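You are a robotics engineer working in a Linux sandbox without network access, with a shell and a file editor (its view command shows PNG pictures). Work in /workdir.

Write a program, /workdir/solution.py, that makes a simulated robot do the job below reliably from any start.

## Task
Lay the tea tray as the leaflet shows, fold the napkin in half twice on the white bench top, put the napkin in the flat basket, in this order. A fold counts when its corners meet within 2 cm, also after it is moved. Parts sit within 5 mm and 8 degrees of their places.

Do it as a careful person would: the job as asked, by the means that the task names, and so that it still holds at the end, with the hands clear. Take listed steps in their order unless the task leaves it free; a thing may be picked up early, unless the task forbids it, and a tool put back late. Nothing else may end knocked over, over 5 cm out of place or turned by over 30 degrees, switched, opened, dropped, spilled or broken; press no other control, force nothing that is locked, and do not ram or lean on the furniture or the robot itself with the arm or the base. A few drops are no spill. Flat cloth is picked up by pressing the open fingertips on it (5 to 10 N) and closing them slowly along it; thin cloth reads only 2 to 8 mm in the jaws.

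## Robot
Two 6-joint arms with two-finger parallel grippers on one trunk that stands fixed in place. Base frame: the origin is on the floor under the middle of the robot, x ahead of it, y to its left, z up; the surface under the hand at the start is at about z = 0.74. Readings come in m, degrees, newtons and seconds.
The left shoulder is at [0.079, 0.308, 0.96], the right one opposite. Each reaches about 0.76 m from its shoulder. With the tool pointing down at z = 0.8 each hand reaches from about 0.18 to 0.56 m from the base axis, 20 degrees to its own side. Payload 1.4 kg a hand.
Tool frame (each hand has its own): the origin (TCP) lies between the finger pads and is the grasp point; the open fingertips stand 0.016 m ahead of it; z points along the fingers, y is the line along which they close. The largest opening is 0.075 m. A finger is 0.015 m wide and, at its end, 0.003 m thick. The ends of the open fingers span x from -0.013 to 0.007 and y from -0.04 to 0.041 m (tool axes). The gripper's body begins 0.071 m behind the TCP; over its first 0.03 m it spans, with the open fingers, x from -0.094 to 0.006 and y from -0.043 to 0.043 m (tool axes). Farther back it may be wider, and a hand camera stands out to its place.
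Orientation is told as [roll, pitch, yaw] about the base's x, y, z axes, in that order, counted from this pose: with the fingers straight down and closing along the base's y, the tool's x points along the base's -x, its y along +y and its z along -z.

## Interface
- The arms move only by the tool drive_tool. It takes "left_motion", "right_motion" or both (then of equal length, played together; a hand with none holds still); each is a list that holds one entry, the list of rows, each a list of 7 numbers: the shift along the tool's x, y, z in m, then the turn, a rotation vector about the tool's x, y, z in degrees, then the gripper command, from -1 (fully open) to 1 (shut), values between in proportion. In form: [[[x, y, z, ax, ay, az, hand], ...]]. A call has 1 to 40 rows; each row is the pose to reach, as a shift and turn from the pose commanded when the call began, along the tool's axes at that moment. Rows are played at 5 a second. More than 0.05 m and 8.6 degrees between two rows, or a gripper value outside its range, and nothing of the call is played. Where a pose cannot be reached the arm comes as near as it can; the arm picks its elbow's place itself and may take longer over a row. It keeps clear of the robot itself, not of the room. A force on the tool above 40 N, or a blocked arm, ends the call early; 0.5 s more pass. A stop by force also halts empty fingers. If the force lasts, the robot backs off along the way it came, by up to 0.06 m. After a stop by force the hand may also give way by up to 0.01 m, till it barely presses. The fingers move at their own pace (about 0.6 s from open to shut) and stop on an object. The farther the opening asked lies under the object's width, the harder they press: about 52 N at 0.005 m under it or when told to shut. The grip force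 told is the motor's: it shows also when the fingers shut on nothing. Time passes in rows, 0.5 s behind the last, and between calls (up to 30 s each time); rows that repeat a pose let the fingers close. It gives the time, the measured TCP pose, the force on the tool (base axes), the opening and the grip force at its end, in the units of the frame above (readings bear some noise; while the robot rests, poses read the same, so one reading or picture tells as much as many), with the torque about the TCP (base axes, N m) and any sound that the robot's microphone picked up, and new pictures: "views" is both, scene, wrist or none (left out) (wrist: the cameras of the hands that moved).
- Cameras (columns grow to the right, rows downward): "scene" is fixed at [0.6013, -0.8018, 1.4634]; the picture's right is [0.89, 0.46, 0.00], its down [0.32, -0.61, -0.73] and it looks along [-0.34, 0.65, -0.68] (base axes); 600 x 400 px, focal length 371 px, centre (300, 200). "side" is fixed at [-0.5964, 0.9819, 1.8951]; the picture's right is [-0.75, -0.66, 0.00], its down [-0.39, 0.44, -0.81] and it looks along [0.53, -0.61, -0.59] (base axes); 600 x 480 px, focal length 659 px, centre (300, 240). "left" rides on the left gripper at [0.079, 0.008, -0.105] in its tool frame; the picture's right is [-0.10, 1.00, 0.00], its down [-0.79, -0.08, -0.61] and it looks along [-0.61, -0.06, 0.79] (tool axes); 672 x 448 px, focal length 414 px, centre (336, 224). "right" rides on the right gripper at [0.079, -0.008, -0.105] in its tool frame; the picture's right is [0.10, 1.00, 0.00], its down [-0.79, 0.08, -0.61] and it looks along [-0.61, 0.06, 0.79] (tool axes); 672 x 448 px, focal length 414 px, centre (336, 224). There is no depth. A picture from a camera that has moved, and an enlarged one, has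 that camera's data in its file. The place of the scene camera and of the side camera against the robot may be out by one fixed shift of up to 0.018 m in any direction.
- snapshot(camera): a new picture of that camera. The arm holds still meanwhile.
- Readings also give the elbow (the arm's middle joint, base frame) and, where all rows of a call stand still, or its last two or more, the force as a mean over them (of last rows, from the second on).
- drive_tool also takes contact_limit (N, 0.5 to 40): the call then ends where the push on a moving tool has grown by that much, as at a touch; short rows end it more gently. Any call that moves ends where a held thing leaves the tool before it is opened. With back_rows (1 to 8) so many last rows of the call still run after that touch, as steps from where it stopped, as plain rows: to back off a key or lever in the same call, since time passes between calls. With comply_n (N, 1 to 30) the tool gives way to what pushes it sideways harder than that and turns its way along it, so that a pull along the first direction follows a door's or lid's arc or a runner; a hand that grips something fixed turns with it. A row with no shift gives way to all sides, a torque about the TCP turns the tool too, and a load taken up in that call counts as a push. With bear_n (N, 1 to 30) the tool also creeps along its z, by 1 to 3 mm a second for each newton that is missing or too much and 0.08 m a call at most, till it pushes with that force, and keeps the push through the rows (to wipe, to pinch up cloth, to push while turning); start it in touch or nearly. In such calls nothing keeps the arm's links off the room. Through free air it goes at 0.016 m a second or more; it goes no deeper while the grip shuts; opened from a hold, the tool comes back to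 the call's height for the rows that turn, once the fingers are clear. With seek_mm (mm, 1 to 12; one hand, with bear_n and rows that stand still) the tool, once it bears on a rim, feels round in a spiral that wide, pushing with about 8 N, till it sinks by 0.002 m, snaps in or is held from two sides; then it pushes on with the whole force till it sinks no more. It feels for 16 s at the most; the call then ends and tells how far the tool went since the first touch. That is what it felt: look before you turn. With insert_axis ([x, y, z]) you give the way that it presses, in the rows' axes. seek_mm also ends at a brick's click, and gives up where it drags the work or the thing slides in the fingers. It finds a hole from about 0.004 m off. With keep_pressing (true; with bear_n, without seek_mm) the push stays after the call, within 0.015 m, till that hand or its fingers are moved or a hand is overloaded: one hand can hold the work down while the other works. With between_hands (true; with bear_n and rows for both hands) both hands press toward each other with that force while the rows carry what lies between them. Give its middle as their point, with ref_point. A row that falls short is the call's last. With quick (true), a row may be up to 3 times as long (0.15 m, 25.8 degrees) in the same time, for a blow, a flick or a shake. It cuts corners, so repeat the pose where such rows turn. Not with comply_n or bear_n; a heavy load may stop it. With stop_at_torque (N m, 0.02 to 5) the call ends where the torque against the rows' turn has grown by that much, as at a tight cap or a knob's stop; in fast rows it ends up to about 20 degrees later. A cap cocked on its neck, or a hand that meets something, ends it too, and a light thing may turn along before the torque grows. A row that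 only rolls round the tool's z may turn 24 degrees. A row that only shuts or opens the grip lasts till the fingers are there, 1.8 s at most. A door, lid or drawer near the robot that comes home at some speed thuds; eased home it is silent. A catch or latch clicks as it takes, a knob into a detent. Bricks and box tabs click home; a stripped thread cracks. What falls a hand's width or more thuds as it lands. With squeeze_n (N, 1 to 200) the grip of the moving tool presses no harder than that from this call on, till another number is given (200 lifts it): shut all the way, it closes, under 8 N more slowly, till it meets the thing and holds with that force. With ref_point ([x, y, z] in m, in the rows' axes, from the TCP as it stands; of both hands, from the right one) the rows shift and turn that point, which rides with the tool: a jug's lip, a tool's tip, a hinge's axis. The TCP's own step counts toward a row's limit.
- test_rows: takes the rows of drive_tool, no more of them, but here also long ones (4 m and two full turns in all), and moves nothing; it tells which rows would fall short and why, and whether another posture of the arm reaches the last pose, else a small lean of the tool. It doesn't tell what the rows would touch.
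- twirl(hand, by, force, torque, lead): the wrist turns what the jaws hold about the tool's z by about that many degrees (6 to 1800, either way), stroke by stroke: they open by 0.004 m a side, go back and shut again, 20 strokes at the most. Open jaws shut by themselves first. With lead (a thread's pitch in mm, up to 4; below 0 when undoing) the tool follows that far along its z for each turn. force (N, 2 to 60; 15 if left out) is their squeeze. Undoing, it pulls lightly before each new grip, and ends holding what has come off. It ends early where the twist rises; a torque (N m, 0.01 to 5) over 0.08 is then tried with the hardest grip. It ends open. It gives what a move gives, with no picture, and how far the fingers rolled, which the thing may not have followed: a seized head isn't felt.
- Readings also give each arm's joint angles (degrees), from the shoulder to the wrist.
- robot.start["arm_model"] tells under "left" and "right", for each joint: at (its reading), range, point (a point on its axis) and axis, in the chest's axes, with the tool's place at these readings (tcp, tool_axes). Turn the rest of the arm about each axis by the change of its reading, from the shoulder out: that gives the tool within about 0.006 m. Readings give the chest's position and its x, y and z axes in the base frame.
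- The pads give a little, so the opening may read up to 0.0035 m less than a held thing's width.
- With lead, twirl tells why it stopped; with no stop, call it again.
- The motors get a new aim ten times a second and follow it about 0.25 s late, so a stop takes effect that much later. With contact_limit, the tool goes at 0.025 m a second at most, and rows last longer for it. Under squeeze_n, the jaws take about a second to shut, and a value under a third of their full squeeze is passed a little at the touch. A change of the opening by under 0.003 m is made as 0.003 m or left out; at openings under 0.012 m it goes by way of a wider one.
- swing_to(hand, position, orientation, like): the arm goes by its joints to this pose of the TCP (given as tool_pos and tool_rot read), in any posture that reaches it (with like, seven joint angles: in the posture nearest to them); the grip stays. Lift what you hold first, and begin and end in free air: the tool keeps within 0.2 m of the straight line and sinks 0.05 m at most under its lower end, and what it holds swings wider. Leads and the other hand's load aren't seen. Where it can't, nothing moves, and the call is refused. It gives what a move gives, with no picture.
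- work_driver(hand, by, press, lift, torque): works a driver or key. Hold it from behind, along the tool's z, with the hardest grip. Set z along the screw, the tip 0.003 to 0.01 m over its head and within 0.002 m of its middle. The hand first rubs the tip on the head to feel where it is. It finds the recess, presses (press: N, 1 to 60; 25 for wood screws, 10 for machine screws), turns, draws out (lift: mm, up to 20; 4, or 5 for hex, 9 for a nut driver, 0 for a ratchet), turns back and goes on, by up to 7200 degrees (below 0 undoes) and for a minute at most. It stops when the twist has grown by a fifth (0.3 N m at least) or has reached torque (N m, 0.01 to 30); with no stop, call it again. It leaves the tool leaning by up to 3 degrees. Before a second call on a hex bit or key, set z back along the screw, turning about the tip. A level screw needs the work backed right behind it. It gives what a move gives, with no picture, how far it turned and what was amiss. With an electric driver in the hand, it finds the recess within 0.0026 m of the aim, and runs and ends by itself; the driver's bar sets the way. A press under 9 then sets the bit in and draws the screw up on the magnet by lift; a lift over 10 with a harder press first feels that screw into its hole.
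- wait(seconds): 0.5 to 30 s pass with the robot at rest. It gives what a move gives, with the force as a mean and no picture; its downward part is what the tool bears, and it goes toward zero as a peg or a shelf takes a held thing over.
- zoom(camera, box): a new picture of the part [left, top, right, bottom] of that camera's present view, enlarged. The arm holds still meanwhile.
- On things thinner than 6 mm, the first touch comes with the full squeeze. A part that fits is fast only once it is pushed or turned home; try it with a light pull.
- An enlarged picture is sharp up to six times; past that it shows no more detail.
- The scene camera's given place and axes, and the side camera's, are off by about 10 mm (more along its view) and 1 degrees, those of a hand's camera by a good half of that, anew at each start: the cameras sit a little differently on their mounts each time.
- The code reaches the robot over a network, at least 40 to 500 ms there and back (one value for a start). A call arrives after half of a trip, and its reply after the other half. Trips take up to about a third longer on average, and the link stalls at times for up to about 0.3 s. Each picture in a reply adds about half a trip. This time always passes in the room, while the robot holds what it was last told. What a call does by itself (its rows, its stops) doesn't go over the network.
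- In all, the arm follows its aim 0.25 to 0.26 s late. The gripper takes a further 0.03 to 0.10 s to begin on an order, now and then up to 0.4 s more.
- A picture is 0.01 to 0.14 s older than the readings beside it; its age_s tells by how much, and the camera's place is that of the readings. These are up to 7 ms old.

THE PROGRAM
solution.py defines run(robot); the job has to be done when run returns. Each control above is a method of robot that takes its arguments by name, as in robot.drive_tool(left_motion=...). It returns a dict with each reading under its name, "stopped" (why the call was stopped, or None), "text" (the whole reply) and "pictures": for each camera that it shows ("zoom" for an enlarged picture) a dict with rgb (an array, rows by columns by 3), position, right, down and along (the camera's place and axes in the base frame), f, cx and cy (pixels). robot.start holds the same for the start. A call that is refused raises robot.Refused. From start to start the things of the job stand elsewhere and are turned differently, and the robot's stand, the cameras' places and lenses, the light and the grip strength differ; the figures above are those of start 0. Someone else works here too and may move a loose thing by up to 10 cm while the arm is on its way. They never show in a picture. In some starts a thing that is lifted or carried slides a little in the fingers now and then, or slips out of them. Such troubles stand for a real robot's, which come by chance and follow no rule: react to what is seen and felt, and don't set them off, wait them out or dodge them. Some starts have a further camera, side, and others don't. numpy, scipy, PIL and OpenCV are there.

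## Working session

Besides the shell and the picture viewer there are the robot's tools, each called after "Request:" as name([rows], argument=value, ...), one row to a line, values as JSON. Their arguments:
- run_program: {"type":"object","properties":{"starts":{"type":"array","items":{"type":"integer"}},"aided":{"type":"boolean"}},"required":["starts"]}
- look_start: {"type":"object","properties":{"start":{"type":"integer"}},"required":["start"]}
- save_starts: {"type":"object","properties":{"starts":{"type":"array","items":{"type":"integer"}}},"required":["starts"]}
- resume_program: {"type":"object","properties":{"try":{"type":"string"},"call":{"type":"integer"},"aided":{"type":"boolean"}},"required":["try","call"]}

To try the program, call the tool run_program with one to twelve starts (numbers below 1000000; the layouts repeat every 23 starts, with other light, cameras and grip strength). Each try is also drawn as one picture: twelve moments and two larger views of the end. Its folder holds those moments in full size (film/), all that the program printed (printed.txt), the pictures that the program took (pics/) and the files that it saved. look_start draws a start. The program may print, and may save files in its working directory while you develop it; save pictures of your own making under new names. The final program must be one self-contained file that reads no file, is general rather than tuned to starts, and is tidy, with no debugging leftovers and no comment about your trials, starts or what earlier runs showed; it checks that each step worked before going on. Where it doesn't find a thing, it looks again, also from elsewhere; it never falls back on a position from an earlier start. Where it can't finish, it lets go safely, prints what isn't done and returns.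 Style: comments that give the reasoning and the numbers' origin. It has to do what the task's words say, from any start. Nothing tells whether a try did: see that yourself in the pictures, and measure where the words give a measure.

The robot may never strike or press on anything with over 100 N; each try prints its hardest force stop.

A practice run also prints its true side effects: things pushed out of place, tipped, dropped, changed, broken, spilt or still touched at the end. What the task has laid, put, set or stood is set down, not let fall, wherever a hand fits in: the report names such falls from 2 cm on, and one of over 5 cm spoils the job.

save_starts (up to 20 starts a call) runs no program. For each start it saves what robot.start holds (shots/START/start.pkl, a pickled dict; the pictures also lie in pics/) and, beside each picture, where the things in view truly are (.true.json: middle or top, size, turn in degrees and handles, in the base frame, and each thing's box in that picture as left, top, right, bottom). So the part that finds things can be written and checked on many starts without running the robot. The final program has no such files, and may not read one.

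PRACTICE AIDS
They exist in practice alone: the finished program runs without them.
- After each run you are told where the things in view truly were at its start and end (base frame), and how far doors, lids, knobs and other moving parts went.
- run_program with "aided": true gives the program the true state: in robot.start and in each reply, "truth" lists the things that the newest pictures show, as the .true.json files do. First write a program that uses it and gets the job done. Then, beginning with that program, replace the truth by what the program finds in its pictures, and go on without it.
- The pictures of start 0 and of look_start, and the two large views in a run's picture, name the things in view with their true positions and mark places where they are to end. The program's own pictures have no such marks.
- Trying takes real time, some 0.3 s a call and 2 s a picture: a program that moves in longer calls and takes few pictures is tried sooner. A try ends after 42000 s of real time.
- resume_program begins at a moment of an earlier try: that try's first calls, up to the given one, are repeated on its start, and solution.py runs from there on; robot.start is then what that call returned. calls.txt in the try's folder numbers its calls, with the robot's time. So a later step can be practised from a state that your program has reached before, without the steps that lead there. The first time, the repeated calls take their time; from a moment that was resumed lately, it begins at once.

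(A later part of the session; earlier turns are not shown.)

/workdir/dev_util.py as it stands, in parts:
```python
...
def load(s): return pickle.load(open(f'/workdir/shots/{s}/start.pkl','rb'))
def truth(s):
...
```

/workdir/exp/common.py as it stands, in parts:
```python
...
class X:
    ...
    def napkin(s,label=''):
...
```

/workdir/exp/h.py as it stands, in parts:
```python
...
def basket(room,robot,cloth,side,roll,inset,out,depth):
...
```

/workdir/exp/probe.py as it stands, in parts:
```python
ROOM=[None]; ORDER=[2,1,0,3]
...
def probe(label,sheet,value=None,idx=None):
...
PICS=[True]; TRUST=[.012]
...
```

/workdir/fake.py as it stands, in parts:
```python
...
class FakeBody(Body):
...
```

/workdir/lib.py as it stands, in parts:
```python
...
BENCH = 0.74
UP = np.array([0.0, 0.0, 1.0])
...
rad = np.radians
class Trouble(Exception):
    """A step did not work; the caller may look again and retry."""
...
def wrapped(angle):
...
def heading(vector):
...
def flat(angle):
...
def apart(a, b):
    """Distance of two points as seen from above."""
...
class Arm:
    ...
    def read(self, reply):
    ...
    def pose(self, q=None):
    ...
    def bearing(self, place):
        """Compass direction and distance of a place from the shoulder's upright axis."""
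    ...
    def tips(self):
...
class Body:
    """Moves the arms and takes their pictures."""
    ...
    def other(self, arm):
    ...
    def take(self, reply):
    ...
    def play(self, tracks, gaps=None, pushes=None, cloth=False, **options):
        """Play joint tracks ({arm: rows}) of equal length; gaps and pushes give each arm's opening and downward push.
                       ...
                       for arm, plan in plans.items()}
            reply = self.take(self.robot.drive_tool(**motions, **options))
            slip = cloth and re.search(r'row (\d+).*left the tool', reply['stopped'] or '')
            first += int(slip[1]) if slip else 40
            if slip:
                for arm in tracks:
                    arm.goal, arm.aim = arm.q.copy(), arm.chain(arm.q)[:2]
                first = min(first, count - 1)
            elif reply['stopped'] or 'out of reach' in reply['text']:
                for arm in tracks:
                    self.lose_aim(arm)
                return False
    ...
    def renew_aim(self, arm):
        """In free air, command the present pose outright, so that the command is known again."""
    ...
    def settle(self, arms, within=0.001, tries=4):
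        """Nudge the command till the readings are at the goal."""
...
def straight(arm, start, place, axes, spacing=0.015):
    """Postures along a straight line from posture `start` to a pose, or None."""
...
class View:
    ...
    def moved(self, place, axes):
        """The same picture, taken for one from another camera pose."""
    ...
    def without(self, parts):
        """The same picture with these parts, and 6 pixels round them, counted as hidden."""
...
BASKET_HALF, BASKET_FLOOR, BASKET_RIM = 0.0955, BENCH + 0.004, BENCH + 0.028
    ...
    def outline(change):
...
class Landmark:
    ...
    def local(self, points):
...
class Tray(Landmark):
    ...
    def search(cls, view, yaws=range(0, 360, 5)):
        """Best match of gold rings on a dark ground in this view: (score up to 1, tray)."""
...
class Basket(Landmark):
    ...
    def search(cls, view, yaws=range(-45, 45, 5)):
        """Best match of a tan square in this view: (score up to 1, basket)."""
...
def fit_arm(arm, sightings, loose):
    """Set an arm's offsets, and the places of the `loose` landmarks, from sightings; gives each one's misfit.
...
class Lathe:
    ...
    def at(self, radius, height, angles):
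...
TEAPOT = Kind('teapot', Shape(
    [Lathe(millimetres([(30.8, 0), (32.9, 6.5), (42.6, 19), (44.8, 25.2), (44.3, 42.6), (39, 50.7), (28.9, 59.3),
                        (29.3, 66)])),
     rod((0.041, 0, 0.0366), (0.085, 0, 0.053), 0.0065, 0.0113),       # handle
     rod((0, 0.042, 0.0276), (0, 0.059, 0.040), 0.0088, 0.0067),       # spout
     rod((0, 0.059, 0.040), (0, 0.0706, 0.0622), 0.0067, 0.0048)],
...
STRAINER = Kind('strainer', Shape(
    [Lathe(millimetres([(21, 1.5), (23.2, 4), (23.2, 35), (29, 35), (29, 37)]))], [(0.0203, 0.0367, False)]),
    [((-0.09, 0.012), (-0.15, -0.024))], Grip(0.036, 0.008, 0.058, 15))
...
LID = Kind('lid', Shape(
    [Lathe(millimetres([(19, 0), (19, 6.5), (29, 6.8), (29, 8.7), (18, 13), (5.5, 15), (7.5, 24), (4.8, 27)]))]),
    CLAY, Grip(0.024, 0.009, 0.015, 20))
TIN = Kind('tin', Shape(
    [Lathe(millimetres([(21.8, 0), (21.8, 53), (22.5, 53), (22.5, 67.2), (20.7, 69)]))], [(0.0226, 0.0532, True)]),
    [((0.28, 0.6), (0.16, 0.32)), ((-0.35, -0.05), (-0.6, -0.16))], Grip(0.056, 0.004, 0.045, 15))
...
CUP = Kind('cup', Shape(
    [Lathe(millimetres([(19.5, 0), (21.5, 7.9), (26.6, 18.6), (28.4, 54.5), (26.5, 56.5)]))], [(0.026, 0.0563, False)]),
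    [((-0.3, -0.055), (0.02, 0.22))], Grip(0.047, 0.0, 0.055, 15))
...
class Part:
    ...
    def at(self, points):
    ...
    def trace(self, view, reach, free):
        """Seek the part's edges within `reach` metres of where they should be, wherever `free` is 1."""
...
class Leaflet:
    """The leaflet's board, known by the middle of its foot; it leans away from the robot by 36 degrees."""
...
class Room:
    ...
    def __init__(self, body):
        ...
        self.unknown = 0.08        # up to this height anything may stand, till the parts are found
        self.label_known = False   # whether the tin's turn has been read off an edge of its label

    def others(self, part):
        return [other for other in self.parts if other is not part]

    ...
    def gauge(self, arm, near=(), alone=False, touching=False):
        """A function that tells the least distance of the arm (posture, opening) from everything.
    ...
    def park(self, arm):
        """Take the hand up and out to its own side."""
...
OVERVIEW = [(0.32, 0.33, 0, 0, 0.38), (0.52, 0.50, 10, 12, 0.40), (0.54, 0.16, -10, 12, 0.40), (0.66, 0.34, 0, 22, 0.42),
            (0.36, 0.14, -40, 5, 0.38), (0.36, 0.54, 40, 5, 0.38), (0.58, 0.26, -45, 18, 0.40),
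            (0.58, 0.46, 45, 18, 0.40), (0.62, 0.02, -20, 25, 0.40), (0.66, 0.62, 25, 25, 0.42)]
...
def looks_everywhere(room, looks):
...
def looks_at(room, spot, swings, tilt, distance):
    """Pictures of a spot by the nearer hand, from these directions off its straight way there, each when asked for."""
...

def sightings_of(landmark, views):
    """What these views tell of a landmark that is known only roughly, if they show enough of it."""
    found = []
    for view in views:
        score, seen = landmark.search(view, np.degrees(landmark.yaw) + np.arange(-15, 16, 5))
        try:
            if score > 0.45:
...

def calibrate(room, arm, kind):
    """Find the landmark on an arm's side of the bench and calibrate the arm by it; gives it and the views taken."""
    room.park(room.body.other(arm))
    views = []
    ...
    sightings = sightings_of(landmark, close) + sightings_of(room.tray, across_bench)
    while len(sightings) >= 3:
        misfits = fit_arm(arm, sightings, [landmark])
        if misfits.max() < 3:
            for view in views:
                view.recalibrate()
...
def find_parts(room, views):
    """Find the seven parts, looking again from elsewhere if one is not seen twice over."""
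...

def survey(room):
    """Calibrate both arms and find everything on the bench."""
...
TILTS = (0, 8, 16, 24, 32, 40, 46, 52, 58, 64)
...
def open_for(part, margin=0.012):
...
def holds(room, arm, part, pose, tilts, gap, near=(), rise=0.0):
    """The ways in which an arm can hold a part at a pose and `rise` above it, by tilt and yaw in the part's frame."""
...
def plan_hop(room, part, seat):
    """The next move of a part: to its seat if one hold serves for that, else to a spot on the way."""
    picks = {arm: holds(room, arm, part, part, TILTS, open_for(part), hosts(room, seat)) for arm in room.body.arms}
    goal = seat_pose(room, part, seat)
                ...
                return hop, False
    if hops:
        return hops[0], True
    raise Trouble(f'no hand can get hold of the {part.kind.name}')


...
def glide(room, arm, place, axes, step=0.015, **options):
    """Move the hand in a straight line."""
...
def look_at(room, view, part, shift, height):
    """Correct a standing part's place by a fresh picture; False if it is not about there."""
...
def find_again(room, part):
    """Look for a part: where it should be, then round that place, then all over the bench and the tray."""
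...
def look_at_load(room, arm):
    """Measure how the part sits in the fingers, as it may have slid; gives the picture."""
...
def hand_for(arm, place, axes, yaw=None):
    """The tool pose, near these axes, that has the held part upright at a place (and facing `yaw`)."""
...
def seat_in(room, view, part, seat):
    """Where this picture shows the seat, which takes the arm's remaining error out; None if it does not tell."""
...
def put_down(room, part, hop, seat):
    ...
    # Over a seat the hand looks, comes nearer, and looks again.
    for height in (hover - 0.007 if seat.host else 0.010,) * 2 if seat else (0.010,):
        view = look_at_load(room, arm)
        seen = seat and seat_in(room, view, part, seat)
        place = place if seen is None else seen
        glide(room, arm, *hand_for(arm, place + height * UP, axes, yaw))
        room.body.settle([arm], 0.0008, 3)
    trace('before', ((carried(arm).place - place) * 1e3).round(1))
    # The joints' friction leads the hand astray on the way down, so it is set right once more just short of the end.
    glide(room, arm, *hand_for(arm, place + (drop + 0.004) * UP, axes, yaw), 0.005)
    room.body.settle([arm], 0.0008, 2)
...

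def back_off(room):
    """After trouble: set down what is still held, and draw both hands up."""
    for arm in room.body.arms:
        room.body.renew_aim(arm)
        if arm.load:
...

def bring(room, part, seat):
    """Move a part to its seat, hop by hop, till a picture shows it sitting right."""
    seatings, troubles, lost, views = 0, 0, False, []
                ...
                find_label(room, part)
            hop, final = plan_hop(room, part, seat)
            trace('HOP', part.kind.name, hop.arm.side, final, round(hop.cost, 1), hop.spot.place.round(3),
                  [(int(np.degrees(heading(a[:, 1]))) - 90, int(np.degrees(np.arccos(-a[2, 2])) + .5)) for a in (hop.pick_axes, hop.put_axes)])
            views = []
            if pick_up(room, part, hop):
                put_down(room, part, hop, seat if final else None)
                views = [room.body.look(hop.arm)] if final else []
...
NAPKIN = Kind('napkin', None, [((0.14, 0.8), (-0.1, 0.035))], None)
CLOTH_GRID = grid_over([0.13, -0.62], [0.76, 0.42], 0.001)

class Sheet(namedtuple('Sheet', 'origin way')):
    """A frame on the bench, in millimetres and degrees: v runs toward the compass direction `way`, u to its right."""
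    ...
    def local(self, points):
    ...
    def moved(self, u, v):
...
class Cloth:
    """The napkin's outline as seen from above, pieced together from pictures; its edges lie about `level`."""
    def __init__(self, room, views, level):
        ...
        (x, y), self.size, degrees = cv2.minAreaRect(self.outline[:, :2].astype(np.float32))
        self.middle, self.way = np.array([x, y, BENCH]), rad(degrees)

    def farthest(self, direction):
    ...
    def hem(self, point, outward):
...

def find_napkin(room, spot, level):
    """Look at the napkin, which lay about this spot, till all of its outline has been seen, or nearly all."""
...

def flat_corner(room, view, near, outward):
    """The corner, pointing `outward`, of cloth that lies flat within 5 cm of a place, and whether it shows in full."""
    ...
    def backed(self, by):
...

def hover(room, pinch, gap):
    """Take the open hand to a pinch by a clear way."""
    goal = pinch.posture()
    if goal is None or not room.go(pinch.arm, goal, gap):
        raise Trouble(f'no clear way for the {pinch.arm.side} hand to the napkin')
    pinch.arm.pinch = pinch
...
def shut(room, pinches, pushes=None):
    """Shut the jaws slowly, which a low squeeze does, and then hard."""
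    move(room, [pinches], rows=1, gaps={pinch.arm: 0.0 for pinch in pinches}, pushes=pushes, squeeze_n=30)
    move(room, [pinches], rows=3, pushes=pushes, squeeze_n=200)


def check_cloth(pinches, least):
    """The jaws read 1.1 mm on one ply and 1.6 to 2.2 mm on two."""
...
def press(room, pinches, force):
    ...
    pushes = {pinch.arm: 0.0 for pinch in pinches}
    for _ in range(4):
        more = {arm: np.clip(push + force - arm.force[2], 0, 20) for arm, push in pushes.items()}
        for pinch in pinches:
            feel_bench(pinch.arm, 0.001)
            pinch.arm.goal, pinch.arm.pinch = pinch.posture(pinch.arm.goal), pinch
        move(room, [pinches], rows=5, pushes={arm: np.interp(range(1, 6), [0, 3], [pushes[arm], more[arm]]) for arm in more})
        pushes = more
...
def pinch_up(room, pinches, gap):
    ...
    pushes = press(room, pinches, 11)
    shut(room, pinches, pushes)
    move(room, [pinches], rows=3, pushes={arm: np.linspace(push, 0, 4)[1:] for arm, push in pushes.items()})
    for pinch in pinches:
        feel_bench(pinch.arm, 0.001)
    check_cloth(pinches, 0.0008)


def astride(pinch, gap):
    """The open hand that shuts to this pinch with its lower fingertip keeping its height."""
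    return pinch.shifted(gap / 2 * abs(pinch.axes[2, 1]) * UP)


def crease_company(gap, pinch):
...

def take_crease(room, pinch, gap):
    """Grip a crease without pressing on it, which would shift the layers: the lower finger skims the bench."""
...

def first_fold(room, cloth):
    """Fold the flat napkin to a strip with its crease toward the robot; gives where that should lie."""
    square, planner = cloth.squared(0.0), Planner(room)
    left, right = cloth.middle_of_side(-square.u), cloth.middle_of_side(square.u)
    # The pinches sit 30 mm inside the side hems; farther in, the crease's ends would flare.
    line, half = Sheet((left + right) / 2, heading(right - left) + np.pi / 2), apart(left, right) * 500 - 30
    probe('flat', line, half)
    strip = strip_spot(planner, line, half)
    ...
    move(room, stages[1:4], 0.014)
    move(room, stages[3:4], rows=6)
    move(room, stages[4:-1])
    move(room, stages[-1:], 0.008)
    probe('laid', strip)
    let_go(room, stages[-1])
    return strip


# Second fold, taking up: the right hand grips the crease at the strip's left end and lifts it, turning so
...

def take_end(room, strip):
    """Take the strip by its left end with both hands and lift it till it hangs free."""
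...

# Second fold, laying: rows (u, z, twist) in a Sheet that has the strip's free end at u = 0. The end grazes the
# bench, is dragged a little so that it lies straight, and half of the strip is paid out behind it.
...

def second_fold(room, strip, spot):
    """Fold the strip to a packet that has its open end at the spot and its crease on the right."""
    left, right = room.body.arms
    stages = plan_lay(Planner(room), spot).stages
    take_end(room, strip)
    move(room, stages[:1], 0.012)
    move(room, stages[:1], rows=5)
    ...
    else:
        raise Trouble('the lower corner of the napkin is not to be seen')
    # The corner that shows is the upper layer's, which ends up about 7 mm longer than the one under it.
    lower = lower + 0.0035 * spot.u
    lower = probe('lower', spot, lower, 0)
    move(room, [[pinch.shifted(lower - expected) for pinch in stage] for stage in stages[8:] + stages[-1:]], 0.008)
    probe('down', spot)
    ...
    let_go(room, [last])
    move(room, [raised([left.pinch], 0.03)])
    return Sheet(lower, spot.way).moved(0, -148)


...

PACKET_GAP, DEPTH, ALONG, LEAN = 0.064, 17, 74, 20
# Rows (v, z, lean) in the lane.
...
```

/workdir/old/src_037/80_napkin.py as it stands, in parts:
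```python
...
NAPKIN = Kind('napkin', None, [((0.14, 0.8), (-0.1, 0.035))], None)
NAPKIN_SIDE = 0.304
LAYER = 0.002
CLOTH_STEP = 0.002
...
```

```bash
cd /workdir && cp -r src old/src_040 && python3 - <<'E'
import re
def sub(path, old, new, count=1):
    s=open(path).read()
    assert s.count(old)>=1, (path, old)
    assert count!=1 or s.count(old)==1, (path, old, s.count(old))
    open(path,'w').write(s.replace(old,new))

# ---- body
sub('src/25_body.py', """            reply = self.take(self.robot.drive_tool(**motions, **options))
""", """            try:
                reply = self.take(self.robot.drive_tool(**motions, **options))
            except self.robot.Refused as refusal:
                reply = {'stopped': f'refused: {refusal}'}
""")
sub('src/25_body.py', """            elif reply['stopped'] or 'out of reach' in reply['text']:
""", """            elif reply['stopped'] or 'out of reach' in reply['text']:
                trace('STOP', reply['stopped'])
""")

# ---- room
sub('src/50_room.py', """        self.label_known = False   # whether the tin's turn has been read off an edge of its label
""", """        self.label_known = False   # whether the tin's turn has been read off an edge of its label
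        self.cloth = None          # the napkin's outline as it was last seen
        self.napkin = None         # a frame in the middle of where the napkin should be now
""")

# ---- survey
sub('src/60_survey.py', '''def sightings_of(landmark, views):
    """What these views tell of a landmark that is known only roughly, if they show enough of it."""
    found = []
    for view in views:
        score, seen = landmark.search(view, np.degrees(landmark.yaw) + np.arange(-15, 16, 5))
''', '''def sightings_of(landmark, views, turned=15):
    """What these views tell of a landmark that is known only roughly, if they show enough of it."""
    found = []
    for view in views:
        score, seen = landmark.search(view, np.degrees(landmark.yaw) + np.arange(-turned, turned + 1, 5))
''')
sub('src/60_survey.py', '''def calibrate(room, arm, kind):
    """Find the landmark on an arm's side of the bench and calibrate the arm by it; gives it and the views taken."""
''', '''def was_moved(room, landmark):
    """Look whether someone has moved the tray or the basket; if so, note where it is now, with what stands on it."""
    for view in looks_at(room, landmark.place, (0, 45, -45, 90, -90), 0, 0.36):
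        for sighting in sightings_of(landmark, [view.without(room.parts)], 40):
            axes = view.axes @ sighting.seen.axes.T
            place, yaw = view.place - axes @ sighting.seen.place, heading(axes[:, 0])
            trace('LANDMARK', type(landmark).__name__, ((place - landmark.place) * 1e3).round(1), round(np.degrees(wrapped(yaw - landmark.yaw)), 1))
            if apart(place, landmark.place) < 0.008 and abs(wrapped(yaw - landmark.yaw)) < rad(3):
                return False
            before = copy(landmark)
            landmark.__init__(*place[:2], yaw)
            for part in room.parts if landmark is room.tray else ():
                if part.place[2] > BENCH + 0.005:
                    part.place = landmark.place + landmark.axes @ before.local(part.place)
                    part.axes = landmark.axes @ before.axes.T @ part.axes
            return True
    trace('LANDMARK unseen')
    return False


def calibrate(room, arm, kind, spare):
    """Find the landmark on an arm's side of the bench and calibrate the arm by it; gives it and the views taken.

    Up to `spare` sightings may be left out for not fitting the others.
    """
''')
sub('src/60_survey.py', '''    while len(sightings) >= 3:
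        misfits = fit_arm(arm, sightings, [landmark])
        if misfits.max() < 3:
''', '''    for _ in range(min(spare + 1, len(sightings) - 2)):
        misfits = fit_arm(arm, sightings, [landmark])
        trace('calibrate', arm.side, len(close), len(across_bench), misfits.round(1))
        if misfits.max() < 3:
''')
s=open('src/60_survey.py').read()
s=s[:s.index('def survey(room):')]+'''def calibrate_both(room):
    """Calibrate both arms in one frame; gives the views taken."""
    for spare in (1, 2, 6):
        try:
            room.tray = room.basket = None
            room.tray, left_views = calibrate(room, room.body.left, Tray, spare)
            room.basket, right_views = calibrate(room, room.body.right, Basket, spare)
            if was_moved(room, room.tray):
                raise Trouble('the tray, which ties the arms together, was moved meanwhile')
            return left_views + right_views
        except Trouble as trouble:
            print(f'Trying again: {trouble}.')
    raise Trouble('the arms could not be calibrated')


def survey(room):
    """Calibrate the arms and find everything on the bench."""
    for arm in room.body.arms:
        room.body.renew_aim(arm)
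    views = calibrate_both(room)
    room.leaflet = Leaflet.search(views)
    find_parts(room, views)
    with suppress(Trouble):
        room.napkin = Sheet(Cloth(room, views[:4] + [view for view in views if view.arm is room.body.right][:4], BENCH).middle, 0.0)
'''
open('src/60_survey.py','w').write(s)

# ---- tray
sub('src/70_tray.py', '''    """The next move of a part: to its seat if one hold serves for that, else to a spot on the way."""
''', '''    """The next move of a part (None if there is none), and whether it ends in the seat or only on the way there."""
''')
sub('src/70_tray.py', '''    if hops:
        return hops[0], True
    raise Trouble(f'no hand can get hold of the {part.kind.name}')
''', '''    return (hops[0], True) if hops else (None, False)
''')
sub('src/70_tray.py', '''    for height in (hover - 0.007 if seat.host else 0.010,) * 2 if seat else (0.010,):
        view = look_at_load(room, arm)
        seen = seat and seat_in(room, view, part, seat)
        place = place if seen is None else seen
        glide(room, arm, *hand_for(arm, place + height * UP, axes, yaw))
        room.body.settle([arm], 0.0008, 3)
''', '''    for height in (hover - 0.007 if seat.host else 0.010,) * 2 if seat else (0.010,):
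        view = look_at_load(room, arm)
        seen = seat and seat_in(room, view, part, seat)
        place = place if seen is None else seen
        glide(room, arm, *hand_for(arm, place + height * UP, axes, yaw))
        room.body.settle([arm], 0.0008, 3)
    if seat and place is hop.spot.place:
        raise Trouble(f'the place of the {part.kind.name} is not to be seen')
''')
sub('src/70_tray.py', '''def bring(room, part, seat):
''', '''def draw_near(room, part):
    """Draw the lid toward the robot with the shut fingertips pressed on its dome, short of the knob.

    The knob is so low that a hand which grips it cannot lean as far, and so not reach as far, as for the other parts.
    """
    arm = min(room.body.arms, key=lambda arm: arm.bearing(part.place)[1])
    way = arm.bearing(part.place)[0]
    dome = 0.014 * (UP - flat(way))
    clearance = room.gauge(arm, [part], alone=True, touching=True)
    options = (Pinch(arm, part.place + dome, way, rad(lean), 0.0, rad(spin)) for lean in (60, 52, 66) for spin in (90, -90))
    pinch = next((pinch for pinch in options if pinch.posture() is not None and clearance(pinch.posture(), 0.0) > 0.002), None)
    if part.kind is not LID or not pinch:
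        raise Trouble(f'no hand can get hold of the {part.kind.name}')
    room.park(room.body.other(arm))
    hover(room, pinch.backed(0.04).shifted(0.015 * UP), 0.04)
    room.body.settle([arm], 0.002, 2)
    if not look_at(room, room.body.look(arm), part, 0.012, 0.002):
        raise Trouble('the lid is not where it was')
    pinch = pinch._replace(tips=part.place + dome)
    change_jaws(room, raised([pinch], 0.012), 0.0)
    room.body.settle([arm], 0.0015, 3)
    move(room, [[pinch]], 0.004)
    move(room, [[pinch]], rows=6, pushes={arm: np.linspace(0.5, 4, 6)})
    trace('dome', (arm.tips() - pinch.tips) * 1e3, arm.force)
    move(room, [[pinch.shifted(-0.06 * flat(way))]], 0.005, pushes={arm: 4})
    trace('drawn', (arm.tips() - arm.pinch.tips) * 1e3, arm.force)
    move(room, [[arm.pinch]], rows=6, pushes={arm: np.linspace(3.5, 0, 6)})
    move(room, [[arm.pinch.backed(0.04)]], 0.008)
    part.place = part.place - 0.05 * flat(way)


def bring(room, part, seat):
''')
sub('src/70_tray.py', '''                back_off(room)
                find_again(room, part)
''', '''                back_off(room)
                was_moved(room, room.tray)
                find_again(room, part)
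''')
sub('src/70_tray.py', '''            hop, final = plan_hop(room, part, seat)
''', '''            hop, final = plan_hop(room, part, seat)
            if not hop:
                draw_near(room, part)
                lost = True
                continue
''')

# ---- napkin sight
sub('src/80_napkin.py', '''        self.middle, self.way = np.array([x, y, BENCH]), rad(degrees)
''', '''        self.middle, self.way, self.level = np.array([x, y, BENCH]), rad(degrees), level

    @property
    def folds(self):
        """How many of its two sides are halved; None if a side is neither whole nor half, within 3 cm."""
        halved = [side < 0.75 * NAPKIN_SIDE for side in self.size]
        if all(abs(side - NAPKIN_SIDE / (1 + half)) < 0.03 for side, half in zip(self.size, halved)):
            return sum(halved)
        return None
''')
sub('src/80_napkin.py', '''CLOTH_GRID = ''', '''NAPKIN_SIDE = 0.304
CLOTH_GRID = ''')
s=open('src/80_napkin.py').read()
a,b=s.index('def find_napkin('),s.index('def flat_corner(')
s=s[:a]+'''def outline_near(room, spot, level):
    """Look at the napkin, which lay about this spot, till all of its outline has been seen, or nearly all; else None."""
    views, cloth = [], None
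    for swing in (0, -35, 35, -60, 60, 15):
        views += islice(looks_at(room, spot, [swing], 0, 0.38), 1)
        with suppress(Trouble):
            cloth = Cloth(room, views, level)
            if cloth.sure.mean() > 0.97:
                break
            spot = cloth.outline[~cloth.sure].mean(axis=0)
    return cloth if cloth and cloth.sure.mean() > 0.8 else None


def find_napkin(room, level):
    """Take the napkin's outline: where it should be, or else wherever looks over the whole bench show it."""
    way = room.napkin.way if room.napkin else 0.0
    room.cloth = room.napkin and outline_near(room, room.napkin.origin, level)
    for looks in (OVERVIEW[:4], OVERVIEW[4:]):
        with suppress(Trouble):
            room.cloth = room.cloth or outline_near(room, Cloth(room, looks_everywhere(room, looks), level).middle, level)
    if not room.cloth:
        raise Trouble('the napkin is not to be seen')
    room.napkin = room.cloth.squared(way)
    trace('CLOTH', np.round(room.cloth.size, 3), room.cloth.middle, round(np.degrees(room.napkin.way)), round(room.cloth.sure.mean(), 2))


def check_unmoved(room, arm):
    """What a hand's camera shows of the napkin's outline must still lie where it was taken."""
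    now = Cloth(room, [room.body.look(arm)], room.cloth.level)
    near = now.outline[now.sure & (np.linalg.norm(now.outline - arm.tips(), axis=1) < 0.2)]
    trace('unmoved', len(near), np.percentile(cKDTree(room.cloth.outline).query(near)[0], [50, 70, 90]) * 1e3 if len(near) else '')
    if len(near) > 60 and np.percentile(cKDTree(room.cloth.outline).query(near)[0], 70) > 0.02:
        raise Trouble('the napkin has been moved')


'''+s[b:]
open('src/80_napkin.py','w').write(s)

# ---- pinches
sub('src/82_pinch.py', '''    move(room, [pinches], rows=1, gaps={pinch.arm: 0.0 for pinch in pinches}, pushes=pushes, squeeze_n=30)
''', '''    for _ in range(4):
        move(room, [pinches], rows=1, gaps={pinch.arm: 0.0 for pinch in pinches}, pushes=pushes, squeeze_n=30)
        trace('slow', *[round(pinch.arm.gap * 1e3, 1) for pinch in pinches])
        if all(pinch.arm.gap < 0.006 for pinch in pinches):
            break
''')
sub('src/82_pinch.py', '''def check_cloth(pinches, least):''', '''def check_cloth(pinches, least=0.0007):''')
sub('src/82_pinch.py', '''        hover(room, pinch, gap)
    move(room, [raised(pinches, 0.012)])
''', '''        hover(room, pinch, gap)
    for pinch in pinches:
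        check_unmoved(room, pinch.arm)
    move(room, [raised(pinches, 0.012)])
''')
sub('src/82_pinch.py', '''    shut(room, pinches, pushes)
    move(room, [pinches], rows=3, pushes={arm: np.linspace(push, 0, 4)[1:] for arm, push in pushes.items()})
    for pinch in pinches:
        feel_bench(pinch.arm, 0.001)
    check_cloth(pinches, 0.0008)
''', '''    shut(room, pinches, pushes)
    try:
        check_cloth(pinches)
    except Trouble:
        # Opening under pressure smooths a ridge out again.
        move(room, [pinches], rows=6, gaps={arm: np.linspace(0.01, gap, 6) for arm in pushes}, pushes=pushes)
        raise
    finally:
        move(room, [pinches], rows=3, pushes={arm: np.linspace(push, 0, 4)[1:] for arm, push in pushes.items()})
    for pinch in pinches:
        feel_bench(pinch.arm, 0.001)
''')
s=open('src/82_pinch.py').read()
s=s[:s.index('def take_crease(')]+'''def take_crease(room, pinch, gap, attempt):
    """Grip a crease without pressing on it, which would shift the layers: the lower finger skims the bench.

    Each new attempt bites 2 mm deeper. Every second one closes from farther back, so that the upper
    finger already holds the cloth down when the lower one meets it.
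    """
    pinch = pinch.shifted(0.002 * attempt * flat(pinch.way))
    over, beside, above = crease_company(gap, pinch)
    start = beside if attempt % 2 else over
    hover(room, above, gap)
    check_unmoved(room, pinch.arm)
    move(room, [raised([beside], 0.008)])
    room.body.settle([pinch.arm], 0.001, 3)
    move(room, [raised([beside], -0.007)] * 2, 0.004)
    feel_bench(pinch.arm, over.tips[2] - pinch.tips[2])
    move(room, [raised([beside], 0.022), raised([start], 0.022), [start]], 0.008)
    room.body.settle([pinch.arm], 0.001, 3)
    change_jaws(room, [pinch], 0.012)
    shut(room, [pinch])
    check_cloth([pinch])


def set_cloth_down(room):
    """After trouble: lower the shut hands together till one is 35 mm over the bench, clear of any rim, and open them."""
    arms = [arm for arm in room.body.arms if arm.jaws == 0 and not arm.load]
    for arm in arms:
        room.body.renew_aim(arm)
    drop = min((arm.tips()[2] - BENCH - 0.035 for arm in arms), default=0.0)
    tracks = {arm: straight(arm, arm.goal, arm.pose(arm.goal)[0] - drop * UP, arm.pose(arm.goal)[1]) for arm in arms}
    if drop > 0 and all(tracks.values()):
        room.body.play(tracks, cloth=True, contact_limit=20)
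    if arms:
        room.body.play({arm: [arm.goal] * 3 for arm in arms}, {arm: 0.03 for arm in arms})
'''
open('src/82_pinch.py','w').write(s)

# ---- folds
sub('src/85_folds.py', '''def first_fold(room, cloth):
    """Fold the flat napkin to a strip with its crease toward the robot; gives where that should lie."""
    square, planner = cloth.squared(0.0), Planner(room)
''', '''def first_fold(room, attempt):
    """Fold the flat napkin to a strip with its crease toward the robot."""
    cloth, square, planner = room.cloth, room.cloth.squared(0.0), Planner(room)
''')
sub('src/85_folds.py', '''    # The pinches sit 30 mm inside the side hems; farther in, the crease's ends would flare.
    line, half = Sheet((left + right) / 2, heading(right - left) + np.pi / 2), apart(left, right) * 500 - 30
''', '''    # The pinches sit 30 mm inside the side hems, and a new attempt tries 4 mm farther in; much more, and the ends flare.
    line, half = Sheet((left + right) / 2, heading(right - left) + np.pi / 2), apart(left, right) * 500 - 30 - 4 * attempt
''')
sub('src/85_folds.py', '''    move(room, stages[3:4], rows=6)
    move(room, stages[4:-1])
    move(room, stages[-1:], 0.008)
    probe('laid', strip)
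    let_go(room, stages[-1])
    return strip
''', '''    move(room, stages[3:4], rows=6)
    check_cloth(stages[3])
    room.napkin = strip.moved(152, 74)
    move(room, stages[4:-1])
    move(room, stages[-1:], 0.008)
    probe('laid', strip)
    let_go(room, stages[-1])
''')
s=open('src/85_folds.py').read()
a,b=s.index('def take_end('),s.index('# Second fold, laying')
s=s[:a]+'''def take_corner(room, strip, grip, fin):
    """Grip the fin's free corner with the left hand, which first looks at it from two sides."""
    views, looks = [], fin_company(grip)[:2]
    hover(room, looks[0], FIN_GAP)
    for look in looks:
        move(room, [[look]])
        room.body.settle([grip.arm], 0.002, 1)
        views.append(room.body.look(grip.arm))
    expected = strip.at(*FIN_CORNER)
    corner = raised_corner(room, views, expected, expected - fin.tips)
    corner = probe('corner', strip, corner, 2)
    if np.linalg.norm(corner - expected) > 0.045:
        raise Trouble('the end of the strip has not come up')
    grip = grip.shifted(corner - grip.tips - grip.axes @ BITE)
    move(room, [[grip.backed(0.04)], [grip]], 0.008)
    room.body.settle([grip.arm], 0.0015, 2)
    change_jaws(room, [grip], 0.012)
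    shut(room, [grip])
    try:
        check_cloth([grip], 0.0014)
    except Trouble:
        change_jaws(room, [grip], FIN_GAP)
        move(room, [[grip.backed(0.085)]], 0.008)
        raise


def take_end(room, strip, attempt):
    """Take the strip by its left end with both hands and lift it till it hangs free."""
    left, right = room.body.arms
    stages = plan_pick(Planner(room), strip).stages
    if not stages:
        raise Trouble('the hands do not reach the end of the strip')
    room.park(left)
    take_crease(room, stages[0][0], CREASE_GAP, attempt)
    grip, fin = stages[3]
    move(room, stages[1:3] + [[fin]])
    room.body.settle([right], 0.002, 2)
    probe('fin', strip)
    try:
        take_corner(room, strip, grip, fin)
    except Trouble:
        # The end goes back the way it came, so that the strip lies flat for another attempt.
        room.park(left)
        move(room, [stages[2], stages[1], raised(stages[0], 0.006)], 0.008)
        let_go(room, [right.pinch])
        raise
    move(room, stages[4:], 0.014)
    check_cloth(stages[-1])
    probe('hang', strip)


'''+s[b:]
open('src/85_folds.py','w').write(s)
sub('src/85_folds.py', '''def second_fold(room, strip, spot):
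    """Fold the strip to a packet that has its open end at the spot and its crease on the right."""
    left, right = room.body.arms
    stages = plan_lay(Planner(room), spot).stages
    take_end(room, strip)
''', '''def second_fold(room, attempt):
    """Fold the strip to a packet that has its crease on the right, toward the basket."""
    left, right = room.body.arms
    was_moved(room, room.basket)
    strip, spot = room.cloth.near_left(room.napkin.way), lay_spot(room)
    probe('strip', strip)
    stages = plan_lay(Planner(room), spot).stages
    take_end(room, strip, attempt)
    room.napkin = spot.moved(76, 64)
''')
sub('src/85_folds.py', '''    # The corner that shows is the upper layer's, which ends up about 7 mm longer than the one under it.
    lower = lower + 0.0035 * spot.u
    lower = probe('lower', spot, lower, 0)
''', '''    # The corner that shows is that of the outer of two layers; the aim is halfway between theirs.
    lower = lower + 0.0035 * spot.u
    lower = probe('lower', spot, lower, 0)
    lower = lower - 0.003 * spot.v
''')
sub('src/85_folds.py', '''    move(room, [raised([left.pinch], 0.03)])
    return Sheet(lower, spot.way).moved(0, -148)
''', '''    move(room, [raised([left.pinch], 0.03)])
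''')
s=open('src/85_folds.py').read()
s=s[:s.index('PACKET_GAP, DEPTH, ALONG, LEAN')]+'''# The grip is near the closed corner, where it drags no layer over another: mm in from the crease and from the near side.
PACKET_GAP, BITE_DEPTH, BITE_ALONG = 0.056, 20, 35
# Held off its middle, the packet trails square to the basket when it is drawn this many degrees aslant.
SLANT = 26
# Rows (v, z, lean) in the lane.
INTO_BASKET = [(199, 50, 40), (144, 52, 40), (64, 48, 35), (14, 36, 28), (0, 10, 25)]


def basket_sheet(room):
    """The frame in the basket's middle whose v leads out over its left side."""
    return Sheet(room.basket.place, np.pi / 2 + wrapped(4 * room.basket.yaw) / 4)


def lane(room):
    """The frame where the pinch is to end for the packet to lie in the basket's middle; v leads back along its way."""
    square = basket_sheet(room)
    return Sheet(square.at(BITE_ALONG - 83, BITE_DEPTH - 77), square.way - rad(SLANT))


def detour(room, packet):
    """What it costs that the packet has too short a run to swing into the lane."""
    aside, run, _ = lane(room).local(packet.at(152 - BITE_DEPTH, BITE_ALONG))
    return max(0, abs(aside) - 0.6 * (run - INTO_BASKET[0][0])) / 20


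def plan_stow(planner, packet, limit=np.inf, crease=152):
    right, way_in, leeway = planner.room.body.right, lane(planner.room), ((), (-10, 10), (10, -10, -20), ())
    grip = packet.pinch(right, crease - BITE_DEPTH, BITE_ALONG, 1, 90, 30, 0, 90)
    stations = [Station(grip, ((), (), (10, -10, -20), ()), PACKET_GAP, partial(crease_company, PACKET_GAP)),
                Station(packet.pinch(right, crease - BITE_DEPTH + 8, BITE_ALONG, 22, 90, 35, 0, 90), leeway)]
    stations += [Station(way_in.pinch(right, 0, v, z, SLANT, lean, 0, 90), leeway) for v, z, lean in INTO_BASKET]
    return planner.arrange([[station] for station in stations], limit)


def stow(room, attempt):
    """Draw the packet into the basket."""
    was_moved(room, room.basket)
    packet = room.cloth.near_left(room.napkin.way)
    crease = packet.local(room.cloth.hem(packet.at(100, BITE_ALONG), packet.u))[0]
    probe('packet', packet, crease)
    stages = plan_stow(Planner(room), packet, crease=crease).stages
    if not stages:
        raise Trouble('the right hand does not reach the crease of the napkin')
    room.park(room.body.left)
    take_crease(room, stages[0][0], PACKET_GAP, attempt)
    probe('gripped', packet)
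    move(room, stages[1:2], 0.008)
    move(room, stages[2:3], 0.01)
    check_cloth(stages[2])
    room.napkin = Sheet(room.basket.place, basket_sheet(room).way - np.pi / 2)
    probe('entry', basket_sheet(room))
    move(room, stages[3:-1])
    move(room, stages[-1:], 0.008)
    probe('in', basket_sheet(room))
    let_go(room, stages[-1], 0.04)
'''
open('src/85_folds.py','w').write(s)

open('src/90_run.py','w').write('''

# ---------------------------------------------------------------- the job

def work_napkin(room, step, folds, worked):
    """Do a step that starts from so many folds, again if need be, till the napkin's outline shows that it worked."""
    for attempt in range(4):
        if room.cloth.folds != folds:
            raise Trouble('the napkin does not lie in the shape that this step needs')
        try:
            step(room, attempt)
        except Trouble as trouble:
            print(f'Trying again: {trouble}.')
            set_cloth_down(room)
            back_off(room)
        # Folded, the cloth's edges stand about 5 mm high.
        find_napkin(room, BENCH + 0.005)
        if worked(room.cloth):
            return
    raise Trouble('four attempts did not do it')


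def fold_napkin(room):
    find_napkin(room, BENCH + 0.001)
    work_napkin(room, first_fold, 0, lambda cloth: cloth.folds == 1)
    work_napkin(room, second_fold, 1, lambda cloth: cloth.folds == 2)


def put_napkin_away(room):
    # An edge may lean on the basket's wall.
    work_napkin(room, stow, 2, lambda cloth: cloth.folds == 2 and abs(room.basket.local(cloth.outline)[:, :2]).max() < BASKET_HALF + 0.01)


def run(robot):
    room = Room(Body(robot))
    steps = [(survey, 'finding the things'), (lay_tray, 'laying the tea tray'), (fold_napkin, 'folding the napkin twice'),
             (put_napkin_away, 'putting the napkin in the basket')]
    try:
        while steps:
            steps[0][0](room)
            del steps[0]
    except Trouble as trouble:
        print(f'Giving up: {trouble}.')
    finally:
        print('Not done: ' + ', '.join(name for _, name in steps) + '.' if steps else 'All done.')
        for leave in (set_cloth_down, back_off, *(partial(Room.park, arm=arm) for arm in room.body.arms)):
            with suppress(Trouble):
                leave(room)
''')
E
cat > exp/full.py <<'E'

import os,traceback
_run,_Room,_lay,_survey,_fold,_away=run,Room,lay_tray,survey,fold_napkin,put_napkin_away
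class Room(_Room):
    def __init__(s,b): _Room.__init__(s,b); ROOM[0]=s
def _timed(name,f):
    def g(room):
        LOG[0].tag=name; trace('=====',name,'clock',round(LOG[0].last['clock']),'real',round(time.time()-T0)); f(room)
    return g
survey,lay_tray,fold_napkin,put_napkin_away=[_timed(n,f) for n,f in(('survey',_survey),('tray',_lay),('fold',_fold),('away',_away))]
_print=print
def print(*a,**k):
    _print(*a,**k)
    if 'file' not in k:
        e=sys.exc_info()[1]; trace('PRINT',*a,[f.name+str(f.lineno) for f in traceback.extract_tb(e.__traceback__)] if e else '')
def run(robot):
    global T0
    T0=time.time(); robot=LOG[0]=Logged(robot); TRUST[0]=1e9; PICS[0]=False
    try: _run(robot); probe('basket',basket_sheet(ROOM[0])) if ROOM[0].basket else 0
    except Exception: trace(traceback.format_exc()); _print('CRASH')
    finally: trace('===== end','clock',round(robot.last['clock']),'real',round(time.time()-T0)); save_room(robot,ROOM[0])
E
./mk.sh exp/probe.py exp/full.py; cat src/*.py > lib.py; python3 -c "import ast;ast.parse(open('solution.py').read())"; cat t44.py | head -60; cat t17.py; cat fake.py; python3 -m pyflakes lib.py 2>/dev/null | grep -v "trace\|probe"
```

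```text
# dry run of the napkin experiment with a kinematic stand-in
import sys,os,time; from fake import *
src=open('solution.py').read().replace("open('trace.txt','w',buffering=1)","None")
G={}; exec(src,G); verbose=len(sys.argv)>2
class FB(G['Body']):
    def __init__(s,r): s.left,s.right=s.arms=G['Arm'](r.start,'left'),G['Arm'](r.start,'right'); s.n=0; s.worst=1
    def play(s,tracks,gaps=None,pushes=None,**o):
        n=len(next(iter(tracks.values()))); s.n+=n+3
        for a,t in tracks.items():
            rows=np.array(a.rows(t,np.broadcast_to((gaps or {}).get(a,a.jaws),n),np.broadcast_to((pushes or {}).get(a,0.),n))[0]); prev=np.zeros(7)
            for r in rows:
                if np.linalg.norm(r[:3]-prev[:3])>.05 or np.linalg.norm(turn_of(turn(rad(r[3:6]))@turn(rad(prev[3:6])).T))>rad(8.6): import traceback; print('BIGROW',[f.name+":"+str(f.lineno) for f in traceback.extract_stack()[1:-1]]); break
                prev=r
        for i in range(n):
            for a,t in tracks.items(): a.q=a.goal=np.array(t[i])
            (c,r),(c2,r2)=(G['arm_balls'](a,a.q,.02) for a in s.arms); v=(cdist(c,c2)-r[:,None]-r2).min(); s.worst=min(s.worst,v)
            if v<0 and i==n-1: import traceback; print("CLASH",round(v,3),[f.name+":"+str(f.lineno) for f in traceback.extract_stack()[1:-1]])
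        for a in tracks:
            a.force=np.array([0,0,np.ravel((pushes or {}).get(a,0.))[-1]])
            if gaps and a in gaps: a.jaws=np.ravel(gaps[a])[-1]; a.gap=max(a.jaws,.003)
        return True
    def look(s,arm): return arm.pose()
    def renew_aim(s,arm): pass
    def settle(s,*a,**k): pass
    def take(s,r): return r
S={}
def trace(*a):
    if a[0]=='FIRST': S['first']=a[1],rad(a[2]),a[3]
    if a[0]=='SECOND': S['H']=a[1]; S['sign']=1 if a[4]=='left' else -1; S['H']=a[1]+[.135,0,0]
    if verbose or a[0] in('FIRST','SECOND','THIRD','skip','GAVE UP') or 'Traceback' in str(a[0]): print(*a,end=' | ')
G['Body']=FB; G['trace']=trace; G['shot']=lambda *a:None; G['save_room']=lambda r,room: print(' rows',room.body.n,'arms apart',round(room.body.worst,3))
nap0=G['nap']
def fake_nap(robot,label=''):
    C=nap0(robot,'').copy()
    if os.environ.get('STRIP') and S.setdefault('n',[0]).append(0) is None and len(S['n'])>2: return np.array([.451,C[:,1].mean(),BENCH])+np.outer([1,-1,-1,1],[0,.152,0])
    if 'H' in S: C=np.tile(S['H']+[0,.075*S['sign'],0],(4,1))
    elif 'first' in S: m,ang,d=S['first']; C=m-.074*d*flat(ang)+np.outer([1,-1,-1,1],flat(ang+np.pi/2))*.152
    return C
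G['nap']=fake_nap
for n in (sys.argv[1].split(',')):
    class R: start=dict(load(int(n)%23),truth=truth(int(n)%23)); Refused=Exception; wait=lambda **k:dict(R.start,pictures={})
    G['trace']=trace; S.clear(); G['os'].getcwd=lambda:'start'+n; print(n,end=' '); t0=time.time(); G['run'](R); print('   %.0fs'%(time.time()-t0))
from fake import *
from sv import trueparts
import lib,sys
lib.trace=lambda *a: None
def show(h): return '%s%s %.1f'%(h.arm.side[0].upper(),[(int(wrapped(heading(a[:,1])-np.pi/2)*57.3),int(np.degrees(np.arccos(-a[2,2]))+.5)) for a in (h.pick_axes,h.put_axes)],h.cost)
LEAF=pickle.load(open('leaf.pkl','rb'))
def hi(arm,tr):
    P=np.array([carried(arm,q).place for q in tr]); d=np.linalg.norm(np.diff(P[:,:2],axis=0),axis=1)
    return '^%d'%((P[:,2].max()-BENCH)*1e3)+('/%d'%(d[P[1:,2]>BENCH+.052].sum()*100) if P[:,2].max()>BENCH+.052 else '')
def one(n):
    B=FakeBody(load(n)); room=Room(B); TT=truth(n); T={t['name']:t for t in TT}; t0=time.time(); out=[]
    room.tray=Tray(*T['tea tray']['centre'][:2],rad(T['tea tray']['yaw'])); room.basket=Basket(*T['flat basket']['centre'][:2],rad(T['flat basket']['yaw']))
    room.parts=sorted(trueparts(TT),key=lambda p:[TEAPOT,TIN,CUP,LID,STRAINER].index(p.kind)); room.unknown=0
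    room.leaflet=Leaflet(*LEAF[n]) if n in LEAF else Leaflet([.69,0,BENCH],0.,.001)
    def bring(room,part,seat):
        o=part.kind.name[:3]
        for _ in range(4):
            try: hop,final=plan_hop(room,part,seat)
            except Trouble as e: o+=' !!'+str(e); part.become(seat_pose(room,part,seat)); break
            arm=hop.arm; o+=' '+(show(hop).replace(' ','') if V else arm.side[0].upper()+'%.1f'%hop.cost); room.park(B.other(arm)); axes=hop.pick_axes
            if not room.go(arm,arm.solve(grip_place(part,axes)+-HOVER*axes[:,2],axes),open_for(part),[part]): o+='!!go'
            place=grip_place(part,axes); arm.load,arm.held=part,((part.place-place)@axes,axes.T@part.axes); arm.jaws=arm.gap=part.kind.grip.width
            arm.goal=lifted(arm,arm.solve(place,axes),place[2]+.028)[-1]
            hover = seat.hover if final else 0.028
            goal=arm.solve(*hand_for(arm,hop.spot.place+hover*UP,hop.put_axes)); skin=arm.held[0]+part.kind.shape.skin[::3]@arm.held[1].T
            t1=time.time(); tr=room.route(arm,goal,arm.gap); t1=time.time()-t1
            o+='!!route' if not tr else hi(arm,tr)+('(%ds)'%t1 if t1>2.5 else '')
            p,a=hand_for(arm,hop.spot.place,hop.put_axes); arm.goal=arm.solve(p,a); part.become(carried(arm,arm.goal)); arm.load=None; arm.goal=arm.solve(p+-HOVER*a[:,2],a)
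            if final: break
        else: o+='!!loop'
        out.append(o)
    lib.bring=bring; lay_tray(room)
    return f'{n} '+' | '.join(out)+' %ds'%(time.time()-t0)
V=len(sys.argv)>1
from multiprocessing import Pool
for o in Pool(2).imap(one,list(map(int,sys.argv[1:])) or range(23)): print(o)
"""kinematic stand-in for the robot, to test planning offline"""
from dev_util import *
from lib import *
import time
class FakeBody(Body):
    def __init__(s,start):
        s.left,s.right=s.arms=Arm(start,'left'),Arm(start,'right'); s.n=0
    def play(s,tracks,gaps=None,**o):
        for a,t in tracks.items():
            s.n+=len(t); a.q=a.goal=np.array(t[-1]); 
            if gaps and a in gaps: a.jaws=a.gap=np.ravel(gaps[a])[-1]
        return True
    def look(s,arm): return arm.pose()
    def renew_aim(s,arm): pass
    def settle(s,*a,**k): pass
if __name__=='__main__':
  for n in (0,6,11,17):
    B=FakeBody(load(n)); room=Room(B); T={t['name']:t for t in truth(n)}; t0=time.time()
    def sh(vs): print(' '.join('-' if v is None else '(%.2f %.2f %.2f|%d %d)'%(*v[0],np.degrees(heading(v[1][:,1]))-90,np.degrees(np.arccos(-v[1][2,2]))) for v in vs),B.n,round(time.time()-t0,1))
    for arm,nm in ((B.left,'tea tray'),(B.right,'flat basket')):
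        room.park(B.other(arm))
        if n==0: sh(overview(room,arm,OVERVIEW))
        sh([room.peer(arm,np.array(T[nm]['centre']),*l) for l in ROUND_LOOKS])
    sh([room.peer(arm,np.array(T['tea tray']['centre']),*l) for l in SIDE_LOOKS])
```

```bash
cd /workdir && python3 - <<'E'
def sub(path, old, new):
    s=open(path).read(); assert s.count(old)==1,(path,old); open(path,'w').write(s.replace(old,new))
sub('src/90_run.py',"except Trouble as trouble:\n        print(f'Giving up","except Exception as trouble:\n        print(f'Giving up")
sub('src/90_run.py',"            with suppress(Trouble):\n                leave(room)","            with suppress(Exception):\n                leave(room)")
sub('src/85_folds.py',"""    else:
        raise Trouble('the lower corner of the napkin is not to be seen')
""","")
E
./mk.sh exp/probe.py exp/full.py; cat src/*.py > lib.py; cat t71.py; cat > t82.py <<'E'
from fake import *
from sv import trueparts
import lib,sys
lib.trace=lambda *a: print(*a); lib.look_at=lambda *a: True
n=18; LEAF=pickle.load(open('leaf.pkl','rb'))
for dx in (-.01,0,.01,.02):
    B=FakeBody(load(n)); room=Room(B); TT=truth(n); T={t['name']:t for t in TT}
    room.tray=Tray(*T['tea tray']['centre'][:2],rad(T['tea tray']['yaw'])); room.basket=Basket(*T['flat basket']['centre'][:2],rad(T['flat basket']['yaw']))
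    room.parts=sorted(trueparts(TT),key=lambda p:[TEAPOT,TIN,CUP,LID,STRAINER].index(p.kind)); room.unknown=0; room.leaflet=Leaflet(*LEAF[n])
    lid=room.parts[-2]; lid.place=lid.place+[dx,0,0]
    if dx==0: print([(p.kind.name,p.place.round(3)) for p in room.parts])
    print(dx,B.right.bearing(lid.place),len(holds(room,B.right,lid,lid,TILTS,open_for(lid))))
    try: draw_near(room,lid); print('ok',np.degrees(B.right.pinch[2:]),np.degrees(B.right.q).round(),len(holds(room,B.right,lid,lid,TILTS,open_for(lid))))
    except Trouble as e: print('T',e)
E
python3 t82.py
```

```text
# planner over laid rooms
import sys,time; from fake import *
exec(open('exp/cals.py').read())
def trace(*a): print(*[np.round(x,2) if isinstance(x,np.ndarray) else x for x in a[1:]],end=' | ')
import lib; lib.trace=trace; lib.probe=lambda *a:None
src=open('t45.py').read(); exec(src[src.index('def laid_room'):src.index('if __name__')])
BY={int(k)%23:k for k in CALS}
def devs(plan,idx): return [[np.degrees(p[2:]).round().astype(int).tolist() for p in plan.stages[i]] for i in idx]
for n in map(int,sys.argv[1].split(',')):
    room,C=laid_room(n,BY.get(n,'100')); t0=time.time(); print(n,end=' '); planner=Planner(room)
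    left,right=(C[0]+C[3])/2,(C[1]+C[2])/2; line,half=Sheet((left+right)/2,heading(right-left)+np.pi/2),122
    try:
        strip=strip_spot(planner,line,half); print('pick %.1f f1 %.1f'%(plan_pick(planner,strip).cost,plan_first_fold(planner,line,half,strip).cost),'%ds'%(time.time()-t0),end=' ')
    except Trouble as e: print('NO STRIP',end=' ')
    t0=time.time()
    try:
        spot=lay_spot(room); print('lay %.1f stow %.1f detour %.1f'%(plan_lay(planner,spot).cost,plan_stow(planner,spot).cost,detour(room,spot)),lane(room).local(spot.at(152,74))[:2].round(),'%ds'%(time.time()-t0),end='')
    except Trouble as e: print('NO SPOT',end='')
    print(flush=True)
-0.01 (np.float64(-0.39361581471590357), np.float64(0.706854334357511)) 0
dome [-0.001  0.002 -0.002] [-0.6  0.7  0. ]
drawn [-0.001  0.001 -0.002] [-0.6  0.7  0. ]
ok [-22.553  60.      0.     90.   ] [-28.  55. 104. -41.  85.  87.] 7
[('teapot', array([0.562, 0.185, 0.74 ])), ('tin', array([0.364, 0.338, 0.74 ])), ('cup', array([0.659, 0.342, 0.74 ])), ('cup', array([ 0.577, -0.377,  0.74 ])), ('cup', array([ 0.677, -0.415,  0.74 ])), ('lid', array([ 0.723, -0.571,  0.74 ])), ('strainer', array([ 0.572, -0.48 ,  0.74 ]))]
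0 (np.float64(-0.3882599689436172), np.float64(0.7160998882837505)) 0
dome [-0.001  0.002 -0.002] [-0.6  0.7  0. ]
drawn [-0.001  0.001 -0.002] [-0.6  0.7  0. ]
ok [-22.246  60.      0.     90.   ] [-28.  56. 102. -39.  85.  87.] 5
0.01 (np.float64(-0.38304080412660735), np.float64(0.7253654596132904)) 0
dome [-0.001  0.002 -0.002] [-0.6  0.7  0. ]
drawn [-0.001  0.001 -0.002] [-0.6  0.7  0. ]
ok [-21.947  60.      0.     90.   ] [-27.  57.  99. -37.  85.  87.] 3
0.02 (np.float64(-0.3779534278030348), np.float64(0.7346502909548188)) 0
dome [-0.002  0.002 -0.002] [-0.6  0.7  0. ]
drawn [-0.001  0.002 -0.002] [-0.6  0.7  0. ]
ok [-21.655  52.      0.     90.   ] [-27.  56.  89. -19.  86.  87.] 1
```

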